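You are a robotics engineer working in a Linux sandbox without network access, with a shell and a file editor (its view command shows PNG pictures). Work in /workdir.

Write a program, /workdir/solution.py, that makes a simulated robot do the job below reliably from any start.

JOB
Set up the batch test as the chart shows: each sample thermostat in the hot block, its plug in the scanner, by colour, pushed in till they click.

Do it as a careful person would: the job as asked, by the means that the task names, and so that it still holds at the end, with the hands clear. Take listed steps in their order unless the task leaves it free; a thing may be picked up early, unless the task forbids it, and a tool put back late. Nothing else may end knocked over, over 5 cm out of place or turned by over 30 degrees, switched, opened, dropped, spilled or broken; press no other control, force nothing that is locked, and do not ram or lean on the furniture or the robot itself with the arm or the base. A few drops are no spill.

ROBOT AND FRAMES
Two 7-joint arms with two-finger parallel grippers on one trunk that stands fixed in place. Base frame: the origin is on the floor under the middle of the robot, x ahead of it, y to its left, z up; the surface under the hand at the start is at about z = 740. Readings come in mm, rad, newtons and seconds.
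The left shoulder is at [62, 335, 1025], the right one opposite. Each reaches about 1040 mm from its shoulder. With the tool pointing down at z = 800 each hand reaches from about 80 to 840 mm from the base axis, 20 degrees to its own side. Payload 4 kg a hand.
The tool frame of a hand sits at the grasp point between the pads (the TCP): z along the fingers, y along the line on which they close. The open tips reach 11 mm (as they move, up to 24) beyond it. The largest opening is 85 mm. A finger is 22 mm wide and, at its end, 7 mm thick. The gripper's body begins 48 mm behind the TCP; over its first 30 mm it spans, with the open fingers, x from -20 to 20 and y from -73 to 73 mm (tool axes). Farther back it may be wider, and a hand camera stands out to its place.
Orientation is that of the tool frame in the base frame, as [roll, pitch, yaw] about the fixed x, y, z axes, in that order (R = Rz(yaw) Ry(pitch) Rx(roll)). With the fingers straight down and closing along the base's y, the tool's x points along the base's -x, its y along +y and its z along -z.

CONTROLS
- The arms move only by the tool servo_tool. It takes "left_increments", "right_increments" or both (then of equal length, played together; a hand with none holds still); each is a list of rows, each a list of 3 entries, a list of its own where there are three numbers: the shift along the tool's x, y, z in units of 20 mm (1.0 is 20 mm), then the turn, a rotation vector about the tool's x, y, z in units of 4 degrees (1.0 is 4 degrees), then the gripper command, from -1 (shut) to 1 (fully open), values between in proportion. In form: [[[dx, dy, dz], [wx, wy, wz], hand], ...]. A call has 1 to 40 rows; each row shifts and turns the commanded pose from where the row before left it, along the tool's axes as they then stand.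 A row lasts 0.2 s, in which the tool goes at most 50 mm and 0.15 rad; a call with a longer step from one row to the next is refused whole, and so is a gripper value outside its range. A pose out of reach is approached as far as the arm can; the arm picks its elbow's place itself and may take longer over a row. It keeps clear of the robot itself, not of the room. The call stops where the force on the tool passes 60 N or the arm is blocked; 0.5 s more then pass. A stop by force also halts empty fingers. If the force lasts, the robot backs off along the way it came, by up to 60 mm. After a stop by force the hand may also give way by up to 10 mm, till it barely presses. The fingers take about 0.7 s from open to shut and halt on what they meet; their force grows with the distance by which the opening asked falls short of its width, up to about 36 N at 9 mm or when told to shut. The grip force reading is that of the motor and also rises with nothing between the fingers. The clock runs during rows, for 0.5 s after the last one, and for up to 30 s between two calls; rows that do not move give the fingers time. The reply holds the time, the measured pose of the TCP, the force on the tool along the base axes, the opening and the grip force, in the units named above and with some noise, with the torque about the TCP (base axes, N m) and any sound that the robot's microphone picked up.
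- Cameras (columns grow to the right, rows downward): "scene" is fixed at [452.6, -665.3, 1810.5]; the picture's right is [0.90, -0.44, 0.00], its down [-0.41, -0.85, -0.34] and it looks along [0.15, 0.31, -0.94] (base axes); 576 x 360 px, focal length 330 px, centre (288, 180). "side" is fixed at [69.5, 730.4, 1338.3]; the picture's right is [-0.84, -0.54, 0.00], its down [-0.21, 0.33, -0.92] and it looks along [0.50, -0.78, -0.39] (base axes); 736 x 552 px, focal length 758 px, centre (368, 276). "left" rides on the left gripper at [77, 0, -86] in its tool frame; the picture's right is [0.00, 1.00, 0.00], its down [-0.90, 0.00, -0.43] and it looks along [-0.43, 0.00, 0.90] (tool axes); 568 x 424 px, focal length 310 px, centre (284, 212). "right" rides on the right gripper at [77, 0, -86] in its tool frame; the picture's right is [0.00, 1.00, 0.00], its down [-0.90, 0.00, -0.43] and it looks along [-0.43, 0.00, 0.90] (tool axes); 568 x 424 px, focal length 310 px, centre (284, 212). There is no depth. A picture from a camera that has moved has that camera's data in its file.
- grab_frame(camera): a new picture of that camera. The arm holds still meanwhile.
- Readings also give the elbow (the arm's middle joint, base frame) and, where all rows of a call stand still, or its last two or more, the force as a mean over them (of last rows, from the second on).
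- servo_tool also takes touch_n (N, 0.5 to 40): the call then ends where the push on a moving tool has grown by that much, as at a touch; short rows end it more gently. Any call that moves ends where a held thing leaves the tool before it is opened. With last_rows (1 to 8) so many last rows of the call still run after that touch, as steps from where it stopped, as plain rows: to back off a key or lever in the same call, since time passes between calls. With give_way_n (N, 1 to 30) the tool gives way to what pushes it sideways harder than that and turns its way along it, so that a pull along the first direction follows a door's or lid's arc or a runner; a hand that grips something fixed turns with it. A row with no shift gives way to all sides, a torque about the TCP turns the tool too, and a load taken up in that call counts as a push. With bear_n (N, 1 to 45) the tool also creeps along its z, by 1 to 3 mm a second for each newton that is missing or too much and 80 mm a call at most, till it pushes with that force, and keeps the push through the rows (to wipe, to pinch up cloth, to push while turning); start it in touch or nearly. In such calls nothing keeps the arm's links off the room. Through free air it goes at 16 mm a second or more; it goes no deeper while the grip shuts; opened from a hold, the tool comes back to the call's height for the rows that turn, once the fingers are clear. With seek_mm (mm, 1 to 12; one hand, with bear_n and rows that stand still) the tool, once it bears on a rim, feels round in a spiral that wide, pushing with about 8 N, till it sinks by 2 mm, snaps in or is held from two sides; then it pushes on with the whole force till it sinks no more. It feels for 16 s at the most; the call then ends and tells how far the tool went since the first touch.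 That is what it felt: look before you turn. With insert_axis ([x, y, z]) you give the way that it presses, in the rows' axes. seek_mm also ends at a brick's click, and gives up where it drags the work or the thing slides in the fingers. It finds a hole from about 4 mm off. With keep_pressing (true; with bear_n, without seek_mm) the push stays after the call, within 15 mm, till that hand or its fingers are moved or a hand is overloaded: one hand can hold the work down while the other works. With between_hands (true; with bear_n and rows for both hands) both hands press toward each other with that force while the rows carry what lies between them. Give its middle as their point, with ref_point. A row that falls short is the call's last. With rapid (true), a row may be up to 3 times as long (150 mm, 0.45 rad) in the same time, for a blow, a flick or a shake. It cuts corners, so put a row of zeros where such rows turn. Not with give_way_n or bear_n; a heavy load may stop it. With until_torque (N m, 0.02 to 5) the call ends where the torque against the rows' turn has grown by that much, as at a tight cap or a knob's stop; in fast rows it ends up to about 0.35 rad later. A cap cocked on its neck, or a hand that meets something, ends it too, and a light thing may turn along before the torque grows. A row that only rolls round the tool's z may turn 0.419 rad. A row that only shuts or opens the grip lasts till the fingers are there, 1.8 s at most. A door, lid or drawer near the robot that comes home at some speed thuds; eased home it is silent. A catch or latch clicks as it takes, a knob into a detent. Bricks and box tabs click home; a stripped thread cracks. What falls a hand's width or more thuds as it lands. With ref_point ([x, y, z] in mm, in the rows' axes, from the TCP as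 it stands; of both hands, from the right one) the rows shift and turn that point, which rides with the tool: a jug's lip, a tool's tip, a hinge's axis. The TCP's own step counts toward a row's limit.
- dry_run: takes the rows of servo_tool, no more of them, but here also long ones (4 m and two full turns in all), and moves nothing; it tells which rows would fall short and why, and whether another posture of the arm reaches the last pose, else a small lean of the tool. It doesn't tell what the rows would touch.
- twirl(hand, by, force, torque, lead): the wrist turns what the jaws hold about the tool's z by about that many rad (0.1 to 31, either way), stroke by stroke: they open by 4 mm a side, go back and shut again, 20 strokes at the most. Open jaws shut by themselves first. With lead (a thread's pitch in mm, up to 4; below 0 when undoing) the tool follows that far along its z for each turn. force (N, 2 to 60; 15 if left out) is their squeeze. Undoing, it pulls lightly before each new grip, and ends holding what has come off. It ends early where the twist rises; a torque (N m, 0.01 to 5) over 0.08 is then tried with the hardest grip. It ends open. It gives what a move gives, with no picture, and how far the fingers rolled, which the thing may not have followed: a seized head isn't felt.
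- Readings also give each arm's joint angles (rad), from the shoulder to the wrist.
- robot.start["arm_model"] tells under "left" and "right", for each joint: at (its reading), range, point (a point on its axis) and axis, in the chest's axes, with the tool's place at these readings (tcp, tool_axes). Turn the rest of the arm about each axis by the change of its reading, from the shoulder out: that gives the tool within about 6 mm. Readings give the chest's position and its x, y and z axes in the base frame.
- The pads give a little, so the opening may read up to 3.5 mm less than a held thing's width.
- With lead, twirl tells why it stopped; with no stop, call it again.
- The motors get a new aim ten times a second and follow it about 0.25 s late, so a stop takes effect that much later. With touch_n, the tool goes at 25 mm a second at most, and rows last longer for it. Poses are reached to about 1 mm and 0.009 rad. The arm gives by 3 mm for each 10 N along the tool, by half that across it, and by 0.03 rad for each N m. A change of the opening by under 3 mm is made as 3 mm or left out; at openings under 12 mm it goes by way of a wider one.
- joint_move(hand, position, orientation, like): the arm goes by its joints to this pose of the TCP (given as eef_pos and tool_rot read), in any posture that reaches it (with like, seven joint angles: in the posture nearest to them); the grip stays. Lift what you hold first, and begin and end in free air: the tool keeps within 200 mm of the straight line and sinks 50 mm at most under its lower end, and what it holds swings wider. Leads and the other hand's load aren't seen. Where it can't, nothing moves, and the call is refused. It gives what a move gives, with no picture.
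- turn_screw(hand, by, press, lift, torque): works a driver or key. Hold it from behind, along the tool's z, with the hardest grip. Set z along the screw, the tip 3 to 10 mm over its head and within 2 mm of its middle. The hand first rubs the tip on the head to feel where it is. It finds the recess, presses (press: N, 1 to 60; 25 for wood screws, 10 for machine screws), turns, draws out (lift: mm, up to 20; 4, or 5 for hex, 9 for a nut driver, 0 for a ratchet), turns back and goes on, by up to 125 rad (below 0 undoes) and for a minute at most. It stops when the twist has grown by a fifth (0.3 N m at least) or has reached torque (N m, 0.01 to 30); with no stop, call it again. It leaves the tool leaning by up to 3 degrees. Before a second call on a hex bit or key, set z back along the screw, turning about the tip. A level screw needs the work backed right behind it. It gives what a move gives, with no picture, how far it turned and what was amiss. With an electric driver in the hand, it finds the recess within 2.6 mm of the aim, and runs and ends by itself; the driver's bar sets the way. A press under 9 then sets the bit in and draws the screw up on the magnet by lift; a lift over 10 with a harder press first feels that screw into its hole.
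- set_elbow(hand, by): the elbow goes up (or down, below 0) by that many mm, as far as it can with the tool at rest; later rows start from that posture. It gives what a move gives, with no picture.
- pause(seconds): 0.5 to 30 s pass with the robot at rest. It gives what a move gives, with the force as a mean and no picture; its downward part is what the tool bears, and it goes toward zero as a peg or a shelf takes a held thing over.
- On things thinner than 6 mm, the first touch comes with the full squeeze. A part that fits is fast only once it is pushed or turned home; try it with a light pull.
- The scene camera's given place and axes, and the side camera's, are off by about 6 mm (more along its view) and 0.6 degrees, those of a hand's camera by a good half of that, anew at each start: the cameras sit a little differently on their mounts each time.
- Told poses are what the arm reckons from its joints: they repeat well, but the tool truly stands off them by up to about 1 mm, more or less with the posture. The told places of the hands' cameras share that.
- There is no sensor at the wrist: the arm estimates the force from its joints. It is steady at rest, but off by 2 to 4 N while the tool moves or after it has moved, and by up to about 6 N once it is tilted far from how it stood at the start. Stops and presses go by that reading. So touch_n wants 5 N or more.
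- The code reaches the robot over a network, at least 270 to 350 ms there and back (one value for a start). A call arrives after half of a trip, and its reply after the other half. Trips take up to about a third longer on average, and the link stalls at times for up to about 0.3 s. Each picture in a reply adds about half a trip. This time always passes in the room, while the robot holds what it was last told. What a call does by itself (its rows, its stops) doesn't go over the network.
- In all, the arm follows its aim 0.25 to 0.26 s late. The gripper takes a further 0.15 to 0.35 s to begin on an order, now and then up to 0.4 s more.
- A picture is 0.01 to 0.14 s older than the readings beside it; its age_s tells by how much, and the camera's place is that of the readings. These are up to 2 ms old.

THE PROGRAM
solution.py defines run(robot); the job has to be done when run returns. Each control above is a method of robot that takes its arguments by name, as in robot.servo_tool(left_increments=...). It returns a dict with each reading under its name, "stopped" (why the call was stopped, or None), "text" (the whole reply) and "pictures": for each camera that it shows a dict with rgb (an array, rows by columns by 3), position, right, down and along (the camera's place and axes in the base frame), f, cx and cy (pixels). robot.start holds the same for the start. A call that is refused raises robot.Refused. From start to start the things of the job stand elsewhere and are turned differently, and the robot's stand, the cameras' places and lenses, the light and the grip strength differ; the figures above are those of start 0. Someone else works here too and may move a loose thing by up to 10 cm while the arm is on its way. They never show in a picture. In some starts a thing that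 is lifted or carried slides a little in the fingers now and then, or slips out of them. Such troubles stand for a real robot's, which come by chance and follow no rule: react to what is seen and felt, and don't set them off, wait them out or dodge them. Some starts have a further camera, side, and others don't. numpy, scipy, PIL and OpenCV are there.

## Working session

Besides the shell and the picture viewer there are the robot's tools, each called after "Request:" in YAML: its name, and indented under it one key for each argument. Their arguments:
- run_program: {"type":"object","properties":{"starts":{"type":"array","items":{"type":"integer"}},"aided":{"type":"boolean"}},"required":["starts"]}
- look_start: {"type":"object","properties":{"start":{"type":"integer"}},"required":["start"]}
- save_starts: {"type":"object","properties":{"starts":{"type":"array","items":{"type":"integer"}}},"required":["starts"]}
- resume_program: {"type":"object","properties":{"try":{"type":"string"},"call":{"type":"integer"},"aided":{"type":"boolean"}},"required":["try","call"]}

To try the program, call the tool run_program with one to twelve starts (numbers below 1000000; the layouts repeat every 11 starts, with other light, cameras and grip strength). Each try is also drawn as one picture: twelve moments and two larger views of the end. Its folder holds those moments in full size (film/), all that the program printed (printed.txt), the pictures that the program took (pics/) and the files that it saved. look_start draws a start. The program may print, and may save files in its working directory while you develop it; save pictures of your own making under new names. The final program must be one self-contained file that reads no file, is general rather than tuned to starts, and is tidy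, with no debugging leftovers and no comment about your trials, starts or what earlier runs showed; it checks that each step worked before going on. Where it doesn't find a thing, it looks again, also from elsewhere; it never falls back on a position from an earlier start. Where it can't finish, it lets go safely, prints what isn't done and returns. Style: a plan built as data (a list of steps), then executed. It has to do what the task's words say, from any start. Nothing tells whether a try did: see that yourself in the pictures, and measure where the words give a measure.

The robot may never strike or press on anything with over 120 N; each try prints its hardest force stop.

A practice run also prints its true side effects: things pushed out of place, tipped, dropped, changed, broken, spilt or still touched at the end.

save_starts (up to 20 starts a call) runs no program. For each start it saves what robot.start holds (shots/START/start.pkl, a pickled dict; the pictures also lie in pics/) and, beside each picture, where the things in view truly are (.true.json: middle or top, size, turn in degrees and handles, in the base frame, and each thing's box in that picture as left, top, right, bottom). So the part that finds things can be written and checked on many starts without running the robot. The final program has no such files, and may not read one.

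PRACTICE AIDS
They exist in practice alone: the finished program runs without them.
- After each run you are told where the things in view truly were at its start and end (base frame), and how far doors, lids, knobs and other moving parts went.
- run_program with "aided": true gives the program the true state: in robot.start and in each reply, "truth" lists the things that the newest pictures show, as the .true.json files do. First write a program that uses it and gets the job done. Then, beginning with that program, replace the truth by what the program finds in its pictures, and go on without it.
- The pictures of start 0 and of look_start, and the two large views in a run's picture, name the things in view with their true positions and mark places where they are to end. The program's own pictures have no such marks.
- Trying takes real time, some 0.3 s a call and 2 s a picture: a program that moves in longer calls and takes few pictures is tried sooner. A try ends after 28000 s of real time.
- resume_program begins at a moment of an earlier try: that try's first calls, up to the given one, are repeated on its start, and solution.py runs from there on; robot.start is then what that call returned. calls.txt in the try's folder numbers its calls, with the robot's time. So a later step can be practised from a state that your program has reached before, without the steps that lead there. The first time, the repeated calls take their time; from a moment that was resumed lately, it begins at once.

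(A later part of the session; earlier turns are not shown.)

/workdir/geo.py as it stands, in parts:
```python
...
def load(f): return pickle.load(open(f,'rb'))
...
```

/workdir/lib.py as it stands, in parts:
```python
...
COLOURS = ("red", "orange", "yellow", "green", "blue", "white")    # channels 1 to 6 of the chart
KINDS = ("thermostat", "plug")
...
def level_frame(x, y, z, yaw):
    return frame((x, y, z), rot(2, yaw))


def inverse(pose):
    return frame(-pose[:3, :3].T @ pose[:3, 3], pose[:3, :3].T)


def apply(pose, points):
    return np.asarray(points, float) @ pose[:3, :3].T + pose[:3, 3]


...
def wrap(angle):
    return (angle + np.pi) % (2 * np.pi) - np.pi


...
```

```bash
cd /workdir && cat src/p1_vision.py && cat src/p2_ends.py
```

```text
# ----------------------------------------------------------------------------- pictures

class Picture:
    """A camera picture with its place; pictures of a hand camera also keep the hand's state."""

    def __init__(self, data, tool=None, opening=None):
        self.rgb = np.asarray(data["rgb"])[..., :3].astype(np.float32)
        u, _, vt = np.linalg.svd(np.column_stack([data["right"], data["down"], data["along"]]))
        self.told = frame(data["position"], u @ vt)
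        self.pose = self.told
        self.focal, self.centre = float(data["f"]), np.array([data["cx"], data["cy"]]) - 0.5
        self.tool, self.opening = tool, opening
        self.size = np.array(self.rgb.shape[1::-1])

    def correct(self, mount_error):
        """Allow for the camera's mounting error (shift in mm, then turn in mrad)."""
        self.pose = self.told @ frame(mount_error[:3], Rotation.from_rotvec(mount_error[3:] / 1000).as_matrix())
        return self

    def project(self, points):
        local = (np.asarray(points, float) - self.pose[:3, 3]) @ self.pose[:3, :3]
        return self.centre + self.focal * local[..., :2] / np.maximum(local[..., 2:], 5.0)

    def on_level(self, pixels, z):
        """Where the rays through these pixels meet the height z."""
        flat = (np.asarray(pixels, float) - self.centre) / self.focal
        rays = flat @ self.pose[:3, :2].T + self.pose[:3, 2]
        return self.pose[:3, 3] + rays * (z - self.pose[2, 3]) / np.minimum(rays[..., 2:], -0.05)

    def inside(self, pixels, margin=0):
        return np.all((pixels >= margin) & (pixels <= self.size - 1 - margin), axis=-1)

    def silhouette(self, parts, grow=0):
        """Mask of the pixels that convex parts, given in the base frame, cover."""
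        mask = np.zeros(self.rgb.shape[:2], np.uint8)
        for part in parts:
            a, b = np.triu_indices(len(part), 1)
            points = np.vstack([part[a] + (part[b] - part[a]) * s for s in np.linspace(0, 1, 9)])
            points = points[(points - self.pose[:3, 3]) @ self.pose[:3, 2] > 10]
            if len(points) > 2:
                cv2.fillConvexPoly(mask, cv2.convexHull(self.project(points).round().astype(np.int32)), 1)
        return cv2.dilate(mask, np.ones((2 * grow + 1, 2 * grow + 1), np.uint8)) > 0

    def finger_mask(self, grow=3):
        if self.tool is None:
            return np.zeros(self.rgb.shape[:2], bool)
        return self.silhouette([apply(self.tool, part) for part in finger_parts(self.opening)], grow)


def sample(image, pixels):
    """Bilinear values of an image at an array of (column, row) places; 0 outside of it."""
    flat = pixels.reshape(-1, pixels.shape[-2], 2).astype(np.float32)
    return cv2.remap(image, flat, None, cv2.INTER_LINEAR).reshape(pixels.shape[:-1] + image.shape[2:])


def ramp(values, low, high):
    return np.clip((values - low) / (high - low), 0, 1)


def surface_maps(picture):
    """How much each pixel looks like each paint or material, from 0 to 1."""
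    rgb = cv2.GaussianBlur(picture.rgb, (0, 0), 0.7) + 3.0
    red, green, blue = rgb[::3, ::3].reshape(-1, 3).T
    greenish = (green > 1.08 * red) & (green > 1.03 * blue) & (green < 1.7 * red) & (green > 45)
    pixels = rgb[::3, ::3].reshape(-1, 3)[greenish]
    if len(pixels) < 200:
        pixels = np.array([[110.0, 137.0, 113.0]])
    bench = np.median(pixels[pixels[:, 1] >= np.percentile(pixels[:, 1], 55)], axis=0)
    ratio = rgb / bench
    tint = ratio / ratio.sum(2, keepdims=True) - 1 / 3
    brightness = ratio.mean(2)

    plain = ((np.linalg.norm(tint, axis=2) < 0.022) & (brightness > 0.55) & (brightness < 1.3)).astype(np.float32)
    small = cv2.GaussianBlur(np.dstack([plain, plain * brightness])[::4, ::4].astype(np.float32), (0, 0), 7)
    light = brightness / cv2.resize((small[..., 1] + 0.01) / (small[..., 0] + 0.01), tuple(picture.size))

    maps = {}
    for colour in COLOURS[:5]:
        paint = np.array(TINTS[colour])
        share = tint @ paint / (paint @ paint)
        stray = np.linalg.norm(tint - share[..., None] * paint, axis=2)
        maps[colour] = ramp(share, 0.25, 0.65) * ramp(stray - 0.035 * np.clip(share, 0, 1.5), 0.045, 0.015)
        maps[colour] *= ramp(light, 0.18, 0.3)
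    grey = np.array(TINTS["grey"])
    colourless = ramp(np.linalg.norm(tint - grey, axis=2), 0.1, 0.06)
    greyness = ramp(tint @ grey / (grey @ grey), 0.25, 0.65) * colourless
    maps["metal"] = np.maximum(greyness * ramp(light, 0.3, 0.45), colourless * ramp(light, 1.2, 1.4))
    maps["white"] = colourless * ramp(light + 0.35 * greyness, 1.15, 1.5)
    maps["black"] = ramp(light, 0.62, 0.38) * ramp(np.linalg.norm(tint - grey, axis=2), 0.2, 0.12)
    maps["brown"] = ramp(light, 0.95, 0.7) * ramp(tint[..., 0], 0.03, 0.07)
    maps["brass"] = ramp(tint[..., 0] - tint[..., 2], 0.08, 0.2) * ramp(tint[..., 1], -0.08, -0.04)
    maps["dark"] = ramp(light, 0.85, 0.55)
    maps["bench"] = ramp(np.linalg.norm(tint, axis=2), 0.04, 0.02)
    return {name: values.astype(np.float32) for name, values in maps.items()}


def blobs(mask, least):
    count, _, stats, centres = cv2.connectedComponentsWithStats(mask.astype(np.uint8))
    return centres[1:count][stats[1:count, cv2.CC_STAT_AREA] >= least]


# ----------------------------------------------------------------------------- finding the boxes

def both_panels(hot_block):
    return {"thermostat": hot_block, "plug": hot_block @ frame((0, -BOX_SPACING, 0))}


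def station_marks():
    """Telltale spots of the two boxes in the hot block's panel frame, by what they look like."""
    marks = {colour: [] for colour in COLOURS[:5]}
    for kind, panel in both_panels(np.eye(4)).items():
        for colour in marks:
            y = socket_frame(panel, kind, colour)[1, 3]
            marks[colour] += [(11, y + dy, BOX_HEIGHT) for dy in (-7, 0, 7)] + [(0, y + 9, LABEL_HEIGHT)]
    marks["yellow"] += [(36, y, BOX_HEIGHT) for y in (-30, 0, 30)]
    marks["metal"] = [(36, y, BOX_HEIGHT) for y in (-110, -75, 75, 110)]
    marks["dark"] = [(72, -BOX_SPACING + y, BOX_HEIGHT) for y in (-70, 70)]
    marks["bench"] = [(-70, y, 0) for y in (80, -30, -140, -250, -360)] + [(40, 215, 0), (40, -490, 0)]
    return {name: np.array(points, float) for name, points in marks.items()}


def guess_station(pictures):
    """Rough places of the hot block's panel as (score, frame), best first, from its colour labels."""
    marks, all_maps = station_marks(), [surface_maps(picture) for picture in pictures]
    guesses = []
    for picture, maps in zip(pictures, all_maps):
        spots = {i: picture.on_level(blobs(maps[COLOURS[i]] > 0.5, 4), BENCH_HEIGHT + BOX_HEIGHT)[:, :2]
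                 for i in range(5)}
        for (i, j), kind in itertools.product(itertools.combinations(range(5), 2), KINDS):
            pitch = BOXES[kind].pitch
            for a, b in itertools.product(spots[i], spots[j]):
                if j - i > 1 and abs(np.hypot(*(a - b)) / (pitch * (j - i)) - 1) < 0.12:
                    yaw = np.arctan2(*(a - b)[::-1]) - np.pi / 2
                    y = (2.5 - (i + j) / 2) * pitch - (kind == "plug") * BOX_SPACING
                    guesses.append(level_frame(*(a + b) / 2, BENCH_HEIGHT, yaw) @ frame((-11, -y, 0)))
    guesses = [guess for guess in guesses if 350 < np.hypot(*guess[:2, 3]) < 1100 and guess[:3, 0] @ guess[:3, 3] > 0]
    if not guesses:
        return []
    poses, scores = np.array(guesses), np.zeros(len(guesses))
    for picture, maps in zip(pictures, all_maps):
        for name, points in marks.items():
            world = np.einsum("gij,pj->gpi", poses[:, :3, :3], points) + poses[:, None, :3, 3]
            evidence = cv2.dilate(maps[name], np.ones((3, 3), np.uint8))
            scores += sample(evidence, picture.project(world)).sum(1) * (0.3 if name == "bench" else 1.0)
    best = []
    for k in np.argsort(-scores):
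        if all(np.linalg.norm(poses[k, :3, 3] - other[:3, 3]) > 60 for _, other in best):
            best.append((scores[k], poses[k]))
    return best[:4]


def panel_patch(picture, centre, half_width, half_height, scale):
    """The picture as seen square to a panel, round a frame that lies in it."""
    right, down = np.meshgrid(np.arange(-half_width * scale, half_width * scale + 1) / scale,
                              np.arange(-half_height * scale, half_height * scale + 1) / scale)
    points = apply(centre, np.dstack([np.zeros_like(right), -right, -down]))
    return sample(picture.rgb, picture.project(points))


def find_mark(picture, centre, mark, search):
    """The pixel at the middle of a label or an empty socket expected near a frame, or None."""
    scale = 3
    half_width, half_height = {"label": (17, 14), "thermostat": (12, 7), "plug": (7, 7)}[mark]
    patch = panel_patch(picture, centre, half_width + search, half_height + search, scale)
    x, y = np.abs(np.meshgrid(np.arange(-half_width * scale, half_width * scale + 1) / scale,
                              np.arange(-half_height * scale, half_height * scale + 1) / scale))
    if mark == "label":
        outside = np.maximum(x - 13.8, y - 10.8)
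        patch = cv2.GaussianBlur(patch, (0, 0), 1)
        edges = (cv2.Sobel(patch, -1, 1, 0) ** 2 + cv2.Sobel(patch, -1, 0, 1) ** 2).sum(2) ** 0.25
        match = cv2.matchTemplate(edges, np.exp(-outside ** 2 / 1.3).astype(np.float32), cv2.TM_CCOEFF_NORMED,
                                  mask=(outside > -2).astype(np.float32))
    else:
        outside = np.maximum(x - 8.7, y - 4.0) if mark == "thermostat" else np.hypot(x, y) - 3.3
        match = cv2.matchTemplate(patch.mean(2), ramp(outside, -0.4, 0.4).astype(np.float32), cv2.TM_CCOEFF_NORMED)
    match = np.nan_to_num(match, posinf=0, neginf=0)
    row, column = np.unravel_index(match.argmax(), match.shape)
    if match[row, column] < (0.68 if mark == "label" else 0.85) or not 0 < min(row, column) <= max(row, column) < len(match) - 1:
        return None
    offsets = []
    for index, (a, b, c) in ((column, match[row, column - 1:column + 2]), (row, match[row - 1:row + 2, column])):
        offsets.append((index + 0.5 * (a - c) / min(a - 2 * b + c, -1e-9)) / scale - search)
    return picture.project(apply(centre, (0, -offsets[0], -offsets[1])))


def find_marks(picture, panel, kind, search):
    """The labels and empty sockets of one box in a picture, as (points in the panel, pixels)."""
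    points, pixels, hidden = [], [], picture.finger_mask()
    for colour, (mark, offset) in itertools.product(COLOURS, ((kind, (0, 0, 0)),
                                                              ("label", (0.4, 0, LABEL_HEIGHT - SOCKET_HEIGHT)))):
        local = socket_frame(np.eye(4), kind, colour) @ frame(offset)
        centre = panel @ local
        sight, expected = centre[:3, 3] - picture.pose[:3, 3], picture.project(centre[:3, 3])
        distance = np.linalg.norm(sight)
        if distance > 450 or sight @ panel[:3, 0] < 0.35 * distance or not picture.inside(expected, 20):
            continue
        pixel = None if hidden[int(expected[1]), int(expected[0])] else find_mark(picture, centre, mark, search)
        if pixel is not None:
            points.append(local[:3, 3])
            pixels.append(pixel)
    return np.reshape(points, (-1, 3)), np.reshape(pixels, (-1, 2))


def adjust_station(views, panels, mounts, search):
    """Fit the panels' places and the cameras' mounting errors to pictures given as (hand, picture).

    Returns the new panels, the new errors, the marks found on each box and the misfit in pixels."""
    seen = [(hand, picture, kind) + find_marks(picture.correct(mounts[hand]), panels[kind], kind, search)
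            for hand, picture in views for kind in KINDS]
    seen = [entry for entry in seen if len(entry[3]) >= 3]
    counts = {kind: sum(len(entry[3]) for entry in seen if entry[2] == kind) for kind in KINDS}
    if not seen:
        return panels, mounts, counts, np.inf

    def unpack(x):
        hot_block = panels["thermostat"] @ level_frame(*x[:3], x[3] / 200)
        scanner = both_panels(hot_block)["plug"] @ level_frame(x[4], x[5], 0, x[6] / 200)
        return {"thermostat": hot_block, "plug": scanner}, {"left": x[7:13], "right": x[13:19]}

    def misfit(x):
        new_panels, new_mounts = unpack(x)
        errors = [(picture.correct(new_mounts[hand]).project(apply(new_panels[kind], points)) - pixels).ravel()
                  for hand, picture, kind, points, pixels in seen]
        height = (new_panels["plug"][2, 3] - BENCH_HEIGHT) / 10
        return np.concatenate([x[7:] / np.tile([4, 4, 4, 8, 8, 8], 2), x[4:7] / 20, [height]] + errors)

    fit = least_squares(misfit, np.concatenate([np.zeros(7), mounts["left"], mounts["right"]]), loss="soft_l1")
    return (*unpack(fit.x), counts, float(np.median(np.abs(misfit(fit.x)[16:]))))


# ----------------------------------------------------------------------------- finding the ends of the leads

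End = namedtuple("End", "colour kind pose score")


def block_surface(xs, half_width, half_height, step, faces="tlr"):
    """Points with outward normals on faces of a block: top, left, right, back, front."""
    def spread(low, high):
        count = max(1, round((high - low) / step))
        return low + (np.arange(count) + 0.5) * (high - low) / count

    x, y, z = spread(*xs), spread(-half_width, half_width), spread(-half_height, half_height)
    layout = {"t": (corners(x, y, [half_height]), (0, 0, 1)), "l": (corners(x, [half_width], z), (0, 1, 0)),
              "r": (corners(x, [-half_width], z), (0, -1, 0)), "b": (corners([xs[0]], y, z), (-1, 0, 0)),
              "f": (corners([xs[1]], y, z), (1, 0, 0))}
    return np.vstack([np.hstack([layout[f][0], np.tile(layout[f][1], (len(layout[f][0]), 1))]) for f in faces])


def rod_surface(xs, radius, step):
    """Points with outward normals round a rod on the x axis."""
    x = np.arange(xs[0] + step / 2, xs[1], step)
    return np.array([(at, radius * np.sin(a), radius * np.cos(a), 0, np.sin(a), np.cos(a))
                     for at in x for a in np.radians((-90, -45, 0, 45, 90))])


def surround(xs, half_width, half_height, step):
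    """Points just outside the two long sides of a block; those count that face the camera."""
    x, y = np.arange(xs[0] + step / 2, xs[1], step), half_width + 2.5
    return np.array([(at, side * y, -facing * half_height, 0, facing * side, 0.15)
                     for at in x for side in (1, -1) for facing in (1, -1)])


def end_model(kind, step):
    """An end's look as a list of (surface, weight, points with normals); "paint" is its colour."""
    if kind == "plug":
        body = block_surface((-24, 0), 6.5, 5.5, step, "tlrbf")
        body = body[(body[:, 3] == 0) | (np.hypot(body[:, 1], body[:, 2]) > 4)]
        return [("paint", 0.48, body), ("black", 0.17, rod_surface((-31, -24.5), 2.4, step)),
                ("cord", 0.1, rod_surface((-42, -32), 0.8, step)), ("metal", 0.05, rod_surface((2, 9), 1.6, step)),
                ("clear", 0.2, surround((-24, 0), 6.5, 5.5, step))]
    case = block_surface((-8.3, 0), 8.8, 4.8, step)
    on_plate = (case[:, 5] > 0) & (np.abs(case[:, 1]) < 5.5) & (np.abs(case[:, 0] + 3.2) < 2.5)
    case = np.vstack([case[~on_plate], block_surface((0, 12), 8, 3.5, step, "tlrf")])
    return [("paint", 0.34, block_surface((-16.8, -8.3), 9, 5, step)), ("metal", 0.2, case),
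            ("brass", 0.08, block_surface((-4.8, -1.6), 4.5, 5, step, "t")),
            ("brown", 0.05, block_surface((-22, -20.3), 7.5, 4, step, "tb")),
            ("white", 0.08, rod_surface((-30, -23), 2.0, step)), ("cord", 0.1, rod_surface((-41, -31), 0.8, step)),
            ("clear", 0.15, surround((-20, 10), 9, 5, step))]


COARSE_MODELS = {kind: end_model(kind, 3.5) for kind in KINDS}
FINE_MODELS = {kind: end_model(kind, 1.2) for kind in KINDS}


def box_corners(panel, kind, grow=0.0):
    box = BOXES[kind]
    return apply(panel, corners((-grow, box.depth + grow), (-box.half_width - grow, box.half_width + grow),
                                (0, BOX_HEIGHT + grow)))


def end_corners(pose, kind):
    shape = SHAPES[kind]
    return apply(pose, corners((-shape.length, shape.nose), (-shape.width / 2, shape.width / 2),
                               (-shape.height / 2, shape.height / 2)))


class Scene:
    """What one picture shows of the bench top; the boxes and the fingers count as unknown."""

    def __init__(self, picture, panels, plugged=()):
        self.picture, self.panels = picture, panels
        self.level = panels["plug"][2, 3]
        self.maps = surface_maps(picture)
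        solids = [box_corners(panels[kind], kind, 1.0) for kind in KINDS]
        solids += [end_corners(socket_frame(panels[kind], kind, colour), kind) for colour, kind in plugged]
        self.hidden = picture.finger_mask() | picture.silhouette(solids, 1)
        self.cache = {}

    def evidence(self, surface, colour):
        """A map from -1 (not that surface) over 0 (unknown) to 1 (that surface)."""
        key = (surface, colour if surface in ("paint", "cord", "clear") else None)
        if key not in self.cache:
            paint = self.maps[colour]
            if surface == "cord":
                values = cv2.dilate(paint, np.ones((3, 3), np.uint8))
            elif surface == "clear":
                values = 1 - np.maximum(paint, self.maps["white"])
            else:
                values = paint if surface == "paint" else self.maps[surface]
            self.cache[key] = np.where(self.hidden, 0, 2 * values - 1).astype(np.float32)
        return self.cache[key]

    def likeness(self, model, colour, poses):
        """How well an end at each of these poses explains the picture, 1 at best."""
        total = np.zeros(len(poses))
        turns, places = poses[:, :3, :3], poses[:, None, :3, 3]
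        sight = self.picture.pose[:3, 3] - poses[:, :3, 3]
        sight = np.einsum("gi,gij->gj", sight / np.linalg.norm(sight, axis=1, keepdims=True), turns)
        for surface, weight, points in model:
            facing = np.maximum(sight @ points[:, 3:].T, 0) + 1e-6
            pixels = self.picture.project(points[:, :3] @ turns.transpose(0, 2, 1) + places)
            total += weight * (sample(self.evidence(surface, colour), pixels) * facing).sum(1) / facing.sum(1)
        return total

    def fit_end(self, colour, kind, spot):
        """The best pose of an end whose painted part lies about at a spot."""
        z = self.level + SHAPES[kind].height / 2
        reach = (-8, -4, 0, 4, 8) if colour == "white" else (-3, 0, 3)
        tries = np.array([level_frame(*spot, z, yaw) for yaw in np.radians(np.arange(0, 360, 10))])
        tries = (tries[:, None] @ np.array([frame((12 + x, y, 0)) for x in reach for y in (-2, 0, 2)])).reshape(-1, 4, 4)
        scores = self.likeness(COARSE_MODELS[kind], colour, tries)
        if scores.max() < 0.25:
            return End(colour, kind, tries[0], 0.0)
        middle = tries[scores.argmax()] @ frame((-12, 0, 0))

        def pose(x):
            return middle @ level_frame(x[0], x[1], 0, x[2] / 15) @ frame((12, 0, 0))

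        fit = minimize(lambda x: -self.likeness(FINE_MODELS[kind], colour, pose(x)[None])[0], np.zeros(3),
                       method="Nelder-Mead", options={"initial_simplex": np.vstack([np.zeros(3), 1.5 * np.eye(3)]),
                                                      "xatol": 0.1, "fatol": 0.002})
        return End(colour, kind, pose(fit.x), -fit.fun)

    def painted_spots(self, colour):
        """Places on the bench where the colour covers more than a cord's width."""
        picture, cell = self.picture, 1.5
        x, y = np.meshgrid(np.arange(BENCH_FRONT - 40, 330, cell), np.arange(-850, 560, cell))
        points = apply(self.panels["thermostat"], np.dstack([x, y, np.full_like(x, 9.0)]))
        if "plan" not in self.cache:
            near = np.linalg.norm(points - picture.pose[:3, 3], axis=2) < 2.0 * picture.focal
            self.cache["plan"] = np.where(near[..., None], picture.project(points), -9)
        paint = cv2.GaussianBlur(sample(self.maps[colour] * ~self.hidden, self.cache["plan"]), (0, 0), 3.5 / cell)
        peaks = (paint > 0.5) & (paint >= cv2.dilate(paint, np.ones((9, 9), np.uint8)))
        labels, count = ndimage.label(peaks)
        spots = [tuple(np.round(spot).astype(int)) for spot in ndimage.center_of_mass(peaks, labels, range(1, count + 1))]
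        wide = cv2.blur(paint, (45, 45))
        spots = sorted((spot for spot in spots if wide[spot] < 0.45), key=lambda spot: wide[spot] - paint[spot])
        return [points[spot][:2] for spot in spots[:14]]

    def find_ends(self):
        """Every loose end in the picture, best first."""
        found = [self.fit_end(colour, kind, spot) for colour in COLOURS for spot in self.painted_spots(colour)
                 for kind in KINDS]
        ends = []
        for end in sorted(found, key=lambda end: -end.score):
            middle = apply(end.pose, (-8, 0, 0))
            if end.score > 0.42 and not any(other[:2] == end[:2] or np.linalg.norm(apply(other.pose, (-8, 0, 0)) - middle) < 12
                                            for other in ends):
                ends.append(end)
        return ends
```

```bash
cd /workdir && cat solution.py t4.py t5.py geo.py mont.py && ls runs/* shots/0 shots/0/pics && cat runs/006*/printed.txt | tail -40
```

```text
import numpy as np, cv2, pickle
from scipy.spatial.transform import Rotation as Rot
def rpy(r): return Rot.from_euler('xyz', r).as_matrix()
def down(yaw, tilt=0.0):
    """fingers down, camera looking toward yaw; tilt>0 swings the fingers forward"""
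    R0=np.diag([-1.,1.,-1.])
    return Rot.from_euler('z',yaw).as_matrix()@Rot.from_euler('y',-tilt).as_matrix()@R0
class R:
    def __init__(s,robot):
        s.r=robot; s.last=dict(robot.start); s.g={'left':1.,'right':1.}; s.n=0
    def upd(s,d):
        s.last.update(d); return d
    def pose(s,h): return np.array(s.last[h+'_eef_pos'],float), rpy(s.last[h+'_tool_rot'])
    def rows(s,h,p,Rm,step=45,ang=0.14,g=None):
        p0,R0=s.pose(h); p=np.array(p,float)
        rv=Rot.from_matrix(R0.T@Rm).as_rotvec()
        n=int(max(1,np.ceil(np.linalg.norm(p-p0)/step),np.ceil(np.linalg.norm(rv)/ang)))
        if g is not None: s.g[h]=g
        out=[];Rc=R0
        for i in range(n):
            out.append([(Rc.T@(p-p0)/n/20).tolist(),(np.degrees(rv/n)/4).tolist(),s.g[h]])
            Rc=Rc@Rot.from_rotvec(rv/n).as_matrix()
        return out
    def move(s,h,p,Rm,step=45,g=None,**k):
        d=s.upd(s.r.servo_tool(**{h+'_increments':s.rows(h,p,Rm,step,g=g)},**k))
        print('move',h,np.round(p,1),'->',d[h+'_eef_pos'],d['stopped'],d[h+'_wrist_force'],list(d.get('pictures',{})),d['time'])
        return d
    def shot(s,c,name=None):
        d=s.upd(s.r.grab_frame(camera=c)); s.n+=1
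        p=d['pictures'][c]
        pickle.dump(dict(p,state={k:v for k,v in s.last.items() if k not in('pictures','arm_model')}),open(f'{name or "s%03d"%s.n}.pkl','wb'))
        return p
def Rz(a): c,s=np.cos(a),np.sin(a); return np.array([[c,-s,0],[s,c,0],[0,0,1.]])
def Ry(a): c,s=np.cos(a),np.sin(a); return np.array([[c,0,s],[0,1,0],[-s,0,c]])
def ik(h,p,Rm,sw):
    S=np.array([60,330 if h=='left' else -330,1024.8]);a,b=420.8,314.4
    W=np.array(p)-309.5*Rm[:,2];d=np.linalg.norm(W-S)
    if d>=a+b-1: return None
    n=(W-S)/d; l=np.cross([0,0,1],n); l/=np.linalg.norm(l); up=np.cross(n,l)
    k=(a*a-b*b+d*d)/2/d; E=S+k*n+np.sqrt(a*a-k*k)*(up*np.cos(sw)+l*np.sin(sw))
    e=(E-S)/a;f=(W-E)/b
    t1=np.arctan2(e[1],e[0]);t2=np.arccos(e[2]);R2=Rz(t1)@Ry(t2);g=R2.T@f
    t3=np.arctan2(g[1],g[0]);t4=np.arccos(g[2]);M=(R2@Rz(t3)@Ry(t4)).T@Rm@np.diag([-1,-1,1.])
    t5=np.arctan2(M[1,2],M[0,2]);t6=np.arccos(M[2,2]);t7=np.arctan2(M[2,1],-M[2,0])
    sg=np.array([-1,1,1,1,1,1,1]) if h=='left' else np.array([1,1,-1,1,-1,1,-1])
    return sg*np.array([t1,t2,t3,t4,t5,t6,t7])
def grip_pose(front,yaw,tilt,table=740,back=13):
    Rm=down(yaw,tilt); n=np.array([np.cos(yaw),np.sin(yaw),0])
    tip=np.array([front[0],front[1],table+1+11*np.sin(tilt)])-back*n
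    return tip-24.3*Rm[:,2],Rm
def brief(d,h): return {k.replace(h+'_',''):v for k,v in d.items() if k not in('text','pictures','truth') and not k.startswith(('left','right','chest')) or k in [h+x for x in('_eef_pos','_wrist_force','_opening','_grasp_force','_joint angles')]}
def run(robot):
    r=R(robot); d=np.radians; h='right'
    def rel(v,n=1,still=0,tag='',**k):
        p,Rm=r.pose(h)
        x=r.upd(robot.servo_tool(right_increments=[[(Rm.T@np.array(v,float)/20/n).tolist(),[0,0,0],r.g[h]]]*n+[[[0,0,0],[0,0,0],r.g[h]]]*still,**k))
        print(tag,v,k,'->',x[h+'_eef_pos'],x[h+'_wrist_force'],x[h+'_opening'],x['stopped'],x.get('heard'),x['time'],{a:b for a,b in x.items() if not a.startswith(('left_','right_','chest','right j')) and a not in('text','pictures','time','stopped','heard')})
        return x
    r.move('left',[330,540,1050],down(0))
    yaw=d(94);n=np.array([np.cos(yaw),np.sin(yaw),0]); front=np.array([569,-112,0.])+5*n
    p,Rm=grip_pose(front,yaw,d(15)); hov=p+[0,0,50]
    r.upd(robot.joint_move(hand=h,position=hov.tolist(),orientation=Rot.from_matrix(Rm).as_euler('xyz').tolist(),like=ik(h,hov,Rm,0).tolist()))
    r.g[h]=-.2
    for v in [[0,0,0]]*2+[[0,.5,0]]*4+[[0,-.5,0]]*4+[[0,0,.5]]*3+[[0,0,-.5]]*3+[[0,20,0],[0,-20,0],[0,0,20],[0,0,-20]]: rel(v)
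    r.move(h,p+[0,0,10],Rm)
    rel([0,0,-20],10,touch_n=6); rel([0,0,0],still=2); rel([0,0,1]);rel([0,0,1]);rel([0,0,1]);rel([0,0,1])
    r.move(h,p,Rm);r.move(h,p,Rm); r.g[h]=-1; rel([0,0,0])
    pg,Rg=r.pose(h); front[2]=745; loc=Rg.T@(front-pg); loc[1]=0
    r.move(h,p+[0,0,60],Rm)
    R2=down(0,d(15)); pin=np.array([724.5,-195.6-63,785])-R2@loc; print('pin',pin)
    r.move(h,pin+[-50,0,20],R2,step=25)
    for off in ([0,1.2,0],[0,-2,0],[0,0,1.2],[0,0,-1.2],[0,0,2.2],[0,0,-2.2]):
        for k in range(2):
            x=r.upd(robot.servo_tool(right_increments=r.rows(h,pin+[-17,0,0]+off,R2)))
        print('off',off,np.round(np.array(x[h+'_eef_pos'])-pin,1))
        x=rel([13,0,0],8,touch_n=7); print('   depth',np.round(np.array(x[h+'_eef_pos'])-pin+[12,0,0],1))
        rel([-12,0,0],3)
    r.shot(h)
    for k in range(2): r.move(h,pin+[-16,2.5,2],R2)
    x=rel([0,0,0],bear_n=25,seek_mm=5,insert_axis=(R2.T@[1,0,0]).tolist()); print(x['text'][-400:])
    rel([0,0,0],still=2); r.shot(h)
    r.g[h]=-.25; rel([0,0,0]); rel([0,0,0],still=2); rel([0,0,10]); rel([0,0,50],3)
    r.shot(h)
from lib import *
import pickle,json,time
np.set_printoptions(precision=1,suppress=True,linewidth=170)
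G={}
for i in range(31):
    d=pickle.load(open(f'shots/{i}/start.pkl','rb'))
    t=time.time()
    g=guess_station([Picture(p) for p in d['pictures'].values()])
    g2=guess_station([Picture(p) for k,p in d['pictures'].items() if k!='side'])
    f=lambda g:' '.join('%5.1f (%4.0f %4.0f %5.1f)'%(s,*p[:2,3],np.degrees(yaw_of(p))) for s,p in g[:2])
    print(i%11,len(d['pictures']),f(g),'|',f(g2),'%.1f'%(time.time()-t))
from lib import *
import pickle,json,time,sys
from mont import mont
np.set_printoptions(precision=1,suppress=True,linewidth=170)
def tool_of(p): 
    B=np.array([p['right'],p['down'],p['along']]).T
    Rm=B@np.array([[0,1,0],[-.903,0,-.43],[-.43,0,.903]]); return frame(p['position']-Rm@CAMERA_MOUNT,Rm)
def draw(pic,ends,sc=None):
    im=pic.rgb[...,::-1].astype(np.uint8).copy()
    if sc is not None:
        cs,_=cv2.findContours(sc.hidden.astype(np.uint8),cv2.RETR_LIST,cv2.CHAIN_APPROX_NONE); cv2.drawContours(im,cs,-1,(255,255,0),1)
    for e in ends:
        s=SHAPES[e.kind]
        q=pic.project(apply(e.pose,[(-s.length,-s.width/2,s.height/2),(0,-s.width/2,s.height/2),(s.nose,0,0),(0,s.width/2,s.height/2),(-s.length,s.width/2,s.height/2)]))
        cv2.polylines(im,[(q*16).astype(np.int32)],True,(255,0,255),1,cv2.LINE_AA,4)
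        cv2.putText(im,'%s%s %.2f'%(e.colour[0],e.kind[0],e.score),tuple((q[2]+[6,6]).astype(int)),0,.4,(0,255,255))
    return im
if __name__=='__main__':
    x=pickle.load(open('cal0.pkl','rb')); panels=both_panels(level_frame(724.5,-195.6,740,0))
    T={t['name'].split()[0]+t['name'].split()[-1]:t for t in json.load(open('shots/0/pics/000_left.true.json'))['things']}
    out=[]
    for f,h in [('002_start0/s001','left'),('002_start0/s003','left'),('002_start0/s004','left'),('002_start0/s009','right'),('002_start0/s010','right'),('002_start0/s012','right'),('003_start0/s019','right'),('003_start0/s021','right'),('004_start0/s001','right')]:
        p=pickle.load(open('runs/'+f+'.pkl','rb'))
        pic=Picture(p,tool_of(p),p['state'][h+'_opening']).correct(x[:6] if h=='right' else x[7:13])
        t=time.time(); sc=Scene(pic,panels); ends=sc.find_ends(); print(f,'%.1f'%(time.time()-t))
        for e in ends:
            if e.colour+e.kind in T:
                t=T[e.colour+e.kind]; s=SHAPES[e.kind]
                print('  ',e.colour,e.kind,'%.2f'%e.score,apply(inverse(e.pose),t['centre'])-[(s.nose-s.length)/2,0,0],'%.1f'%np.degrees(wrap(yaw_of(e.pose)-np.radians(t['yaw']+90))))
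        out.append(draw(pic,ends,sc))
    mont(out,'v/a.png',3)
import numpy as np, cv2, pickle
def load(f): return pickle.load(open(f,'rb'))
def proj(p,X):
    X=np.asarray(X,float)-p['position']
    z=X@p['along']
    return np.stack([p['cx']+p['f']*(X@p['right'])/z,p['cy']+p['f']*(X@p['down'])/z],-1)
def ray(p,uv):
    uv=np.asarray(uv,float)
    return p['along']+((uv[...,:1]-p['cx'])*p['right']+(uv[...,1:]-p['cy'])*p['down'])/p['f']
def ortho(p,o,a,b,ra,rb,s=8):
    A,B=np.meshgrid(np.arange(ra[0],ra[1],1/s),np.arange(rb[0],rb[1],1/s))
    X=np.asarray(o,float)+A[...,None]*np.asarray(a,float)+B[...,None]*np.asarray(b,float)
    uv=(proj(p,X)-0.5).astype(np.float32)
    return cv2.remap(p['rgb'][...,::-1].copy(),uv[...,0],uv[...,1],cv2.INTER_CUBIC)
def grid(im,ra,rb,s,st=10):
    im=im.copy()
    for a in np.arange(np.ceil(ra[0]/st)*st,ra[1],st):
        x=int((a-ra[0])*s); cv2.line(im,(x,0),(x,12),(0,255,255),1); cv2.putText(im,'%g'%a,(x+2,22),0,0.35,(0,255,255))
        for b in np.arange(np.ceil(rb[0]/st)*st,rb[1],st): cv2.circle(im,(x,int((b-rb[0])*s)),1,(255,0,255),-1)
    for b in np.arange(np.ceil(rb[0]/st)*st,rb[1],st):
        y=int((b-rb[0])*s); cv2.line(im,(0,y),(12,y),(0,255,255),1); cv2.putText(im,'%g'%b,(14,y+4),0,0.35,(0,255,255))
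    return im
import cv2,numpy as np,sys
def mont(files,out,cols=3,scale=1.0):
    ims=[cv2.imread(f) if isinstance(f,str) else f for f in files]
    h=max(i.shape[0] for i in ims if i is not None);w=max(i.shape[1] for i in ims if i is not None)
    rows=(len(ims)+cols-1)//cols
    M=np.zeros((rows*h,cols*w,3),np.uint8)
    for k,i in enumerate(ims):
        if i is None: continue
        M[(k//cols)*h:(k//cols)*h+i.shape[0],(k%cols)*w:(k%cols)*w+i.shape[1]]=i
    if scale!=1: M=cv2.resize(M,None,fx=scale,fy=scale,interpolation=cv2.INTER_AREA if scale<1 else cv2.INTER_CUBIC)
    cv2.imwrite(out,M)
runs/002_start0:
calls.txt
film
film.png
pics
printed.txt
s001.pkl
s002.pkl
s003.pkl
s004.pkl
s005.pkl
s006.pkl
s007.pkl
s008.pkl
s009.pkl
s010.pkl
s011.pkl
s012.pkl
solution.py

runs/003_start0:
calls.txt
film
film.png
pics
printed.txt
s001.pkl
s002.pkl
s003.pkl
s004.pkl
s005.pkl
s006.pkl
s007.pkl
s008.pkl
s009.pkl
s010.pkl
s011.pkl
s012.pkl
s013.pkl
s014.pkl
s015.pkl
s016.pkl
s017.pkl
s018.pkl
s019.pkl
s020.pkl
s021.pkl
s022.pkl
s023.pkl
s024.pkl
s025.pkl
s026.pkl
s027.pkl
s028.pkl
s029.pkl
s030.pkl
s031.pkl
s032.pkl
s033.pkl
s034.pkl
s035.pkl
s036.pkl
solution.py

runs/004_start0:
calls.txt
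film
film.png
pics
printed.txt
s001.pkl
s002.pkl
s003.pkl
s004.pkl
s005.pkl
s006.pkl
s007.pkl
s008.pkl
s009.pkl
s010.pkl
s011.pkl
s012.pkl
s013.pkl
s014.pkl
s015.pkl
s016.pkl
s017.pkl
s018.pkl
s019.pkl
s020.pkl
s021.pkl
s022.pkl
s023.pkl
s024.pkl
s025.pkl
s026.pkl
solution.py

runs/006_start0:
calls.txt
film
film.png
pics
printed.txt
s001.pkl
s002.pkl
s003.pkl
solution.py

shots/0:
pics
start.pkl

shots/0/pics:
000_left.json
000_left.png
000_left.true.json
000_right.json
000_right.png
000_right.true.json
000_scene.json
000_scene.png
000_scene.true.json
000_side.json
000_side.png
000_side.true.json
move right [ 655.5 -258.6  827.3] -> [656.0, -258.3, 826.4] None [-0.2, -1.3, 1.1] [] 46.5
off [0, 1.2, 0] [-17.1   1.7   0.4]
 [13, 0, 0] {'touch_n': 7} -> [697.5, -258.5, 807.5] [0.9, -0.5, 1.5] 18.0 stopped in row 8 (right hand): the force on the tool changed by as much as was asked; the commanded pose now lies on the row's line, as far along as the tool got None 51.1 {'stopped in row 8 (right hand)': "the force on the tool changed by as much as was asked; the commanded pose now lies on the row's line, as far along as the tool got"}
   depth [4.  0.1 0.2]
 [-12, 0, 0] {} -> [685.3, -257.4, 807.4] [0.4, 0.6, 0.4] 18.0 None None 52.5 {}
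off [0, -2, 0] [-17.3  -1.8   0.3]
 [13, 0, 0] {'touch_n': 7} -> [696.5, -258.6, 807.4] [1.3, 1.9, 0.9] 18.0 stopped in row 7 (right hand): the force on the tool changed by as much as was asked; the commanded pose now lies on the row's line, as far along as the tool got None 56.7 {'stopped in row 7 (right hand)': "the force on the tool changed by as much as was asked; the commanded pose now lies on the row's line, as far along as the tool got"}
   depth [3.  0.  0.1]
 [-12, 0, 0] {} -> [682.8, -260.3, 807.4] [1.4, 0.1, 1.6] 18.0 None None 58.1 {}
off [0, 0, 1.2] [-16.8   0.1   1.2]
 [13, 0, 0] {'touch_n': 7} -> [699.0, -258.7, 807.8] [3.5, -0.9, -1.2] 18.0 stopped in row 8 (right hand): the force on the tool changed by as much as was asked; the commanded pose now lies on the row's line, as far along as the tool got None 62.7 {'stopped in row 8 (right hand)': "the force on the tool changed by as much as was asked; the commanded pose now lies on the row's line, as far along as the tool got"}
   depth [ 5.5 -0.1  0.5]
 [-12, 0, 0] {} -> [686.2, -258.0, 809.2] [0.9, 0.2, 0.8] 18.0 None None 64.1 {}
off [0, 0, -1.2] [-16.6   0.4  -0.3]
 [13, 0, 0] {'touch_n': 7} -> [699.0, -258.4, 807.1] [3.2, -0.2, -0.5] 18.0 stopped in row 8 (right hand): the force on the tool changed by as much as was asked; the commanded pose now lies on the row's line, as far along as the tool got None 68.9 {'stopped in row 8 (right hand)': "the force on the tool changed by as much as was asked; the commanded pose now lies on the row's line, as far along as the tool got"}
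   depth [ 5.5  0.2 -0.2]
 [-12, 0, 0] {} -> [686.0, -257.8, 806.6] [1.5, -0.8, 0.3] 18.0 None None 70.3 {}
off [0, 0, 2.2] [-16.9  -0.8   2.1]
 [13, 0, 0] {'touch_n': 7} -> [699.5, -258.7, 808.0] [-6.8, 0.5, -0.9] 18.0 None None 74.6 {}
   depth [ 6.  -0.1  0.7]
 [-12, 0, 0] {} -> [689.7, -258.9, 809.7] [1.3, -0.6, 0.8] 18.0 None None 76.0 {}
off [0, 0, -2.2] [-16.9  -0.3  -2.5]
 [13, 0, 0] {'touch_n': 7} -> [694.1, -258.5, 804.5] [-1.1, -0.4, 0.8] 18.0 stopped in row 7 (right hand): the force on the tool changed by as much as was asked; the commanded pose now lies on the row's line, as far along as the tool got None 80.3 {'stopped in row 7 (right hand)': "the force on the tool changed by as much as was asked; the commanded pose now lies on the row's line, as far along as the tool got"}
   depth [ 0.6  0.1 -2.8]
 [-12, 0, 0] {} -> [682.0, -258.1, 805.1] [1.5, -0.4, -0.9] 18.0 None None 81.7 {}
move right [ 689.5 -256.1  809.3] -> [689.4, -257.3, 809.5] None [1.3, 0.3, -0.9] [] 83.1
move right [ 689.5 -256.1  809.3] -> [688.9, -255.5, 809.3] None [1.6, 0.1, 0.3] [] 84.1
 [0, 0, 0] {'bear_n': 25, 'seek_mm': 5, 'insert_axis': [-0.9659258262890682, 0.0, 0.25881904510252074]} -> [704.4, -258.7, 809.1] [-0.4, 0.4, 0.9] 18.0 stopped in row 1 (right hand): it sank and bears again, or is held from two sides; the commanded pose is now the measured one None 90.6 {'the right tool went since the first touch': [10.3, -3.1, 0.8], 'stopped in row 1 (right hand)': 'it sank and bears again, or is held from two sides; the commanded pose is now the measured one'}
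948, -2.843]
right_elbow: [382.2, -191.0, 1257.9]
right joints allow a turn about the tool's z of: [0.349, -6.283]
the right tool went since the first touch: [10.3, -3.1, 0.8]
chest position: [0.2, 0.1, 1024.7]
chest axes: [[1.0, 0.0, 0.0], [0.0, 1.0, 0.0], [0.0, 0.0, 1.0]]
stopped in row 1 (right hand): it sank and bears again, or is held from two sides; the commanded pose is now the measured one
 [0, 0, 0] {} -> [704.4, -258.7, 809.1] [-0.6, 0.2, 0.8] 18.0 None None 92.0 {}
 [0, 0, 0] {} -> [704.4, -258.7, 809.2] [1.4, -0.8, 1.0] 32.0 None None 94.0 {}
 [0, 0, 0] {} -> [704.3, -258.7, 809.1] [1.4, -0.9, 0.8] 32.0 None None 95.4 {}
 [0, 0, 10] {} -> [704.5, -258.7, 818.8] [1.1, 0.6, 0.1] 32.0 None None 96.4 {}
 [0, 0, 50] {} -> [704.4, -258.1, 869.4] [0.1, 0.4, -1.2] 32.0 None None 97.8 {}
```

View /workdir/start0/pics/000_side.png

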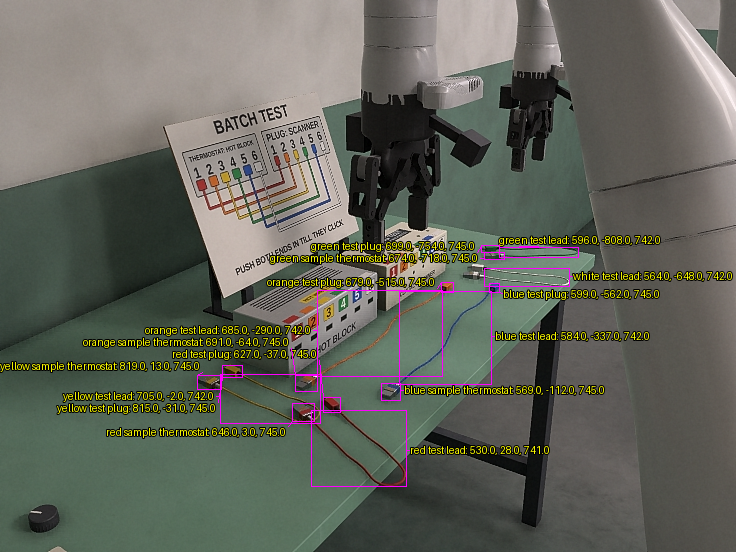

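View /workdir/start0/pics/000_scene.png

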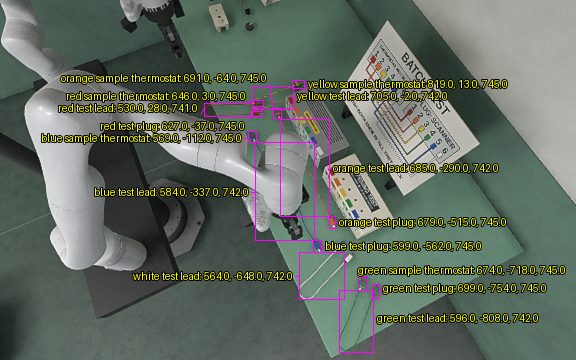

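```bash
cd /workdir && cat > t6.py <<'E'
from lib import *
import pickle,json,glob
np.set_printoptions(precision=0,suppress=True,linewidth=170)
P={0:(724.5,-195.6,0),1:(725,52,0),2:(585,-438,-45),5:(585,-438,-45),3:(656,-368,-45),8:(656,-368,-45),4:(724,153,0),9:(724,153,0),6:(725,102,0),7:(725,102,0),10:(725,102,0)}
for i in list(range(11))+[11,22]:
    x,y,a=P[i%11]; pan=level_frame(x,y,740,np.radians(a))
    T={}
    for f in glob.glob(f'shots/{i}/pics/*.true.json'):
        for t in json.load(open(f))['things']: T[t['name']]=t
    print('start',i,P[i%11])
    for c in COLOURS:
        s=''
        for k in KINDS:
            for n,t in T.items():
                if n.startswith(c) and n.endswith(k):
                    q=apply(inverse(pan),t['centre']); p=np.array(t['centre'])
                    s+='  %s (%5.0f %5.0f %3.0f) yaw %5.0f dL %4.0f dR %4.0f'%(k[0],*q,np.degrees(wrap(np.radians(t['yaw']+90-a))),np.hypot(p[0]-60,p[1]-330),np.hypot(p[0]-60,p[1]+330))
        if s: print('  %-7s'%c,s)
print([n for n in T])
E
python3 t6.py
```

```text
start 0 (724.5, -195.6, 0)
  red       t (  -78   199   5) yaw   -23 dL  671 dR  674  p (  -98   159   5) yaw   -23 dL  675 dR  638
  orange    t (  -34   132   5) yaw    88 dL  744 dR  685  p (  -46  -319   5) yaw   -92 dL 1047 dR  646
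  yellow    t (   94   209   5) yaw    -3 dL  823 dR  833  p (   90   165   5) yaw    -3 dL  837 dR  812
  green     t (  -50  -522   5) yaw    39 dL 1215 dR  726  p (  -26  -558   5) yaw    38 dL 1258 dR  767
  blue      t ( -156    84   5) yaw    94 dL  674 dR  554  p ( -126  -366   5) yaw   -86 dL 1042 dR  587
start 1 (725, 52, 0)
  red       t (  -92   188   5) yaw    -2 dL  580 dR  808  p (  -96   145   5) yaw    -2 dL  584 dR  776
  orange    t (  -44    92   5) yaw    92 dL  648 dR  781  p (  -31  -359   5) yaw   -88 dL  899 dR  634
  yellow    t (  -52   309   5) yaw    -5 dL  614 dR  924  p (  -58   265   5) yaw    -5 dL  607 dR  887
  green     t (   -2  -527   5) yaw    39 dL 1043 dR  679  p (   24  -562   5) yaw    39 dL 1086 dR  712
  blue      t ( -100    98   5) yaw    81 dL  593 dR  741  p ( -169  -349   5) yaw   -99 dL  799 dR  497
start 2 (585, -438, -45)
  red       t (  -53   196   5) yaw    -1 dL  862 dR  630  p (  -57   151   5) yaw    -1 dL  858 dR  593
  orange    t (  -42    38   5) yaw    82 dL  882 dR  524  p ( -105  -409   5) yaw   -98 dL  996 dR  361
  yellow    t (   17   233   5) yaw    -4 dL  933 dR  703  p (   11   190   5) yaw    -4 dL  926 dR  667
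  green     t (  -59  -534   5) yaw    34 dL 1109 dR  456  p (  -37  -571   5) yaw    33 dL 1150 dR  495
  blue      t ( -202   110   5) yaw    99 dL  715 dR  473  p ( -132  -337   5) yaw   -81 dL  933 dR  319
start 3 (656, -368, -45)
  red       t (  139   194   5) yaw   -18 dL 1061 dR  832  p (  124   153   5) yaw   -18 dL 1042 dR  792
  orange    t (  -69    57   5) yaw    91 dL  847 dR  590  p (  -62  -395   5) yaw   -89 dL  972 dR  386
  yellow    t (   30   235   5) yaw   -13 dL  959 dR  790  p (   18   192   5) yaw   -13 dL  941 dR  750
  green     t (   91  -565   5) yaw    17 dL 1191 dR  566  p (  101  -607   5) yaw    17 dL 1222 dR  589
  blue      t ( -122    57   5) yaw    85 dL  794 dR  557  p ( -165  -393   5) yaw   -96 dL  882 dR  283
start 4 (724, 153, 0)
  red       t (  106   193   5) yaw    32 dL  770 dR 1025  p (  128   155   5) yaw    32 dL  792 dR 1017
  orange    t (  -90    75   5) yaw    90 dL  583 dR  801  p (  -64  -370   5) yaw   -87 dL  812 dR  611
  yellow    t (   15   324   5) yaw   -12 dL  695 dR 1055  p (    4   282   5) yaw   -12 dL  676 dR 1016
  green     t (  -18  -535   5) yaw     9 dL  961 dR  648  p (  -13  -578   5) yaw     9 dL  997 dR  658
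  blue      t (  -40    76   5) yaw    78 dL  632 dR  838  p ( -133  -366   5) yaw  -102 dL  759 dR  544
start 5 (585, -438, -45)
  red       t (  -91   173   6) yaw     6 dL  823 dR  588  p (  -88   130   5) yaw     6 dL  828 dR  557
  orange    t ( -112    77   5) yaw    91 dL  807 dR  501  p ( -105  -375   5) yaw   -89 dL  977 dR  352
  yellow    t (  107   236   5) yaw    10 dL 1024 dR  768  p (  113   192   5) yaw    10 dL 1028 dR  743
  green     t (  137  -515   5) yaw    -7 dL 1256 dR  625  p (  129  -558   5) yaw    -7 dL 1273 dR  634
  blue      t ( -172    62   5) yaw    95 dL  751 dR  451  p ( -135  -390   5) yaw   -85 dL  960 dR  327
start 6 (725, 102, 0)
  red       t (   83   257   5) yaw    26 dL  749 dR 1017  p (  101   217   5) yaw    26 dL  766 dR 1004
  orange    t ( -107    44   5) yaw    92 dL  588 dR  733  p (  -89  -407   5) yaw   -88 dL  857 dR  577
  yellow    t (    0   245   5) yaw    33 dL  665 dR  949  p (   22   207   5) yaw    33 dL  687 dR  938
  green     t (   62  -510   5) yaw   -35 dL 1036 dR  731  p (   35  -545   5) yaw   -35 dL 1043 dR  709
  blue      t ( -156    50   5) yaw    87 dL  539 dR  701  p ( -181  -401   5) yaw   -93 dL  794 dR  485
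start 7 (725, 102, 0)
  red       t (  -53   201   5) yaw    14 dL  613 dR  880  p (  -44   158   5) yaw    14 dL  625 dR  857
  orange    t ( -114    71   5) yaw    90 dL  573 dR  746  p ( -118  -380   5) yaw   -91 dL  818 dR  549
  yellow    t ( -117   190   5) yaw     9 dL  549 dR  829  p ( -113   146   5) yaw     9 dL  558 dR  799
  green     t (  158  -480   5) yaw   -26 dL 1086 dR  824  p (  137  -518   5) yaw   -26 dL 1095 dR  807
  blue      t ( -170    54   5) yaw    86 dL  525 dR  694  p ( -201  -397   5) yaw   -94 dL  778 dR  465
start 8 (656, -368, -45)
  red       t (   54   209   5) yaw    25 dL  978 dR  785  p (   70   169   5) yaw    25 dL  990 dR  766
  orange    t (  -71    66   5) yaw    89 dL  844 dR  595  p (  -78  -383   5) yaw   -93 dL  953 dR  371
  yellow    t (  145   316   5) yaw   -37 dL 1088 dR  926  p (  117   283   5) yaw   -37 dL 1054 dR  883
  green     t (  -54  -508   5) yaw     0 dL 1038 dR  410  p (  -57  -552   5) yaw     0 dL 1061 dR  422
  blue      t ( -127   132   5) yaw   100 dL  790 dR  616  p (  -42  -309   5) yaw   -79 dL  953 dR  415
start 9 (724, 153, 0)
  red       t (   59   213   5) yaw    -3 dL  724 dR 1004  p (   54   169   5) yaw    -3 dL  718 dR  970
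  orange    t (  -70   135   5) yaw    90 dL  595 dR  857  p (  -73  -317   5) yaw   -90 dL  770 dR  614
  yellow    t (  -65   326   5) yaw    34 dL  617 dR 1007  p (  -42   288   5) yaw    34 dL  632 dR  991
  green     t (  -69  -535   5) yaw   -10 dL  928 dR  597  p (  -81  -578   5) yaw    -9 dL  954 dR  591
  blue      t ( -151    87   5) yaw    91 dL  521 dR  767  p ( -142  -364   5) yaw   -89 dL  752 dR  535
start 10 (725, 102, 0)
  red       t (  150   222   5) yaw    -3 dL  815 dR 1045  p (  145   178   5) yaw    -4 dL  812 dR 1014
  orange    t ( -114   115   5) yaw    92 dL  562 dR  776  p (  -99  -337   5) yaw   -88 dL  800 dR  574
  yellow    t (   -5   323   5) yaw   -12 dL  667 dR 1003  p (  -16   281   5) yaw   -12 dL  651 dR  964
  green     t (  -46  -527   5) yaw   -34 dL  976 dR  626  p (  -72  -563   5) yaw   -34 dL  989 dR  607
  blue      t ( -148    39   5) yaw    94 dL  550 dR  699  p ( -116  -412   5) yaw   -86 dL  843 dR  549
start 11 (724.5, -195.6, 0)
  red       t (  -78   199   5) yaw   -23 dL  671 dR  674  p (  -98   159   5) yaw   -23 dL  675 dR  638
  orange    t (  -34   132   5) yaw    88 dL  744 dR  685  p (  -46  -319   5) yaw   -92 dL 1047 dR  646
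  yellow    t (   94   209   5) yaw    -3 dL  823 dR  833  p (   90   165   5) yaw    -3 dL  837 dR  812
  green     t (  -50  -522   5) yaw    39 dL 1215 dR  726  p (  -26  -558   5) yaw    38 dL 1258 dR  767
  blue      t ( -156    84   5) yaw    94 dL  674 dR  554  p ( -126  -366   5) yaw   -86 dL 1042 dR  587
start 22 (724.5, -195.6, 0)
  red       t (  -78   199   5) yaw   -23 dL  671 dR  674  p (  -98   160   5) yaw   -23 dL  675 dR  639
  orange    t (  -34   133   5) yaw    89 dL  743 dR  685  p (  -46  -319   5) yaw   -92 dL 1047 dR  646
  yellow    t (   94   209   5) yaw    -3 dL  823 dR  833  p (   90   166   5) yaw    -3 dL  836 dR  812
  green     t (  -50  -522   5) yaw    39 dL 1215 dR  726  p (  -24  -558   5) yaw    38 dL 1259 dR  768
  blue      t ( -156    85   5) yaw    94 dL  673 dR  554  p ( -126  -366   5) yaw   -86 dL 1042 dR  587
['red test lead', 'red sample thermostat', 'red test plug', 'orange test lead', 'orange sample thermostat', 'orange test plug', 'yellow test lead', 'yellow sample thermostat', 'yellow test plug', 'green test lead', 'green sample thermostat', 'green test plug', 'blue test lead', 'blue sample thermostat', 'blue test plug', 'white test lead']
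```

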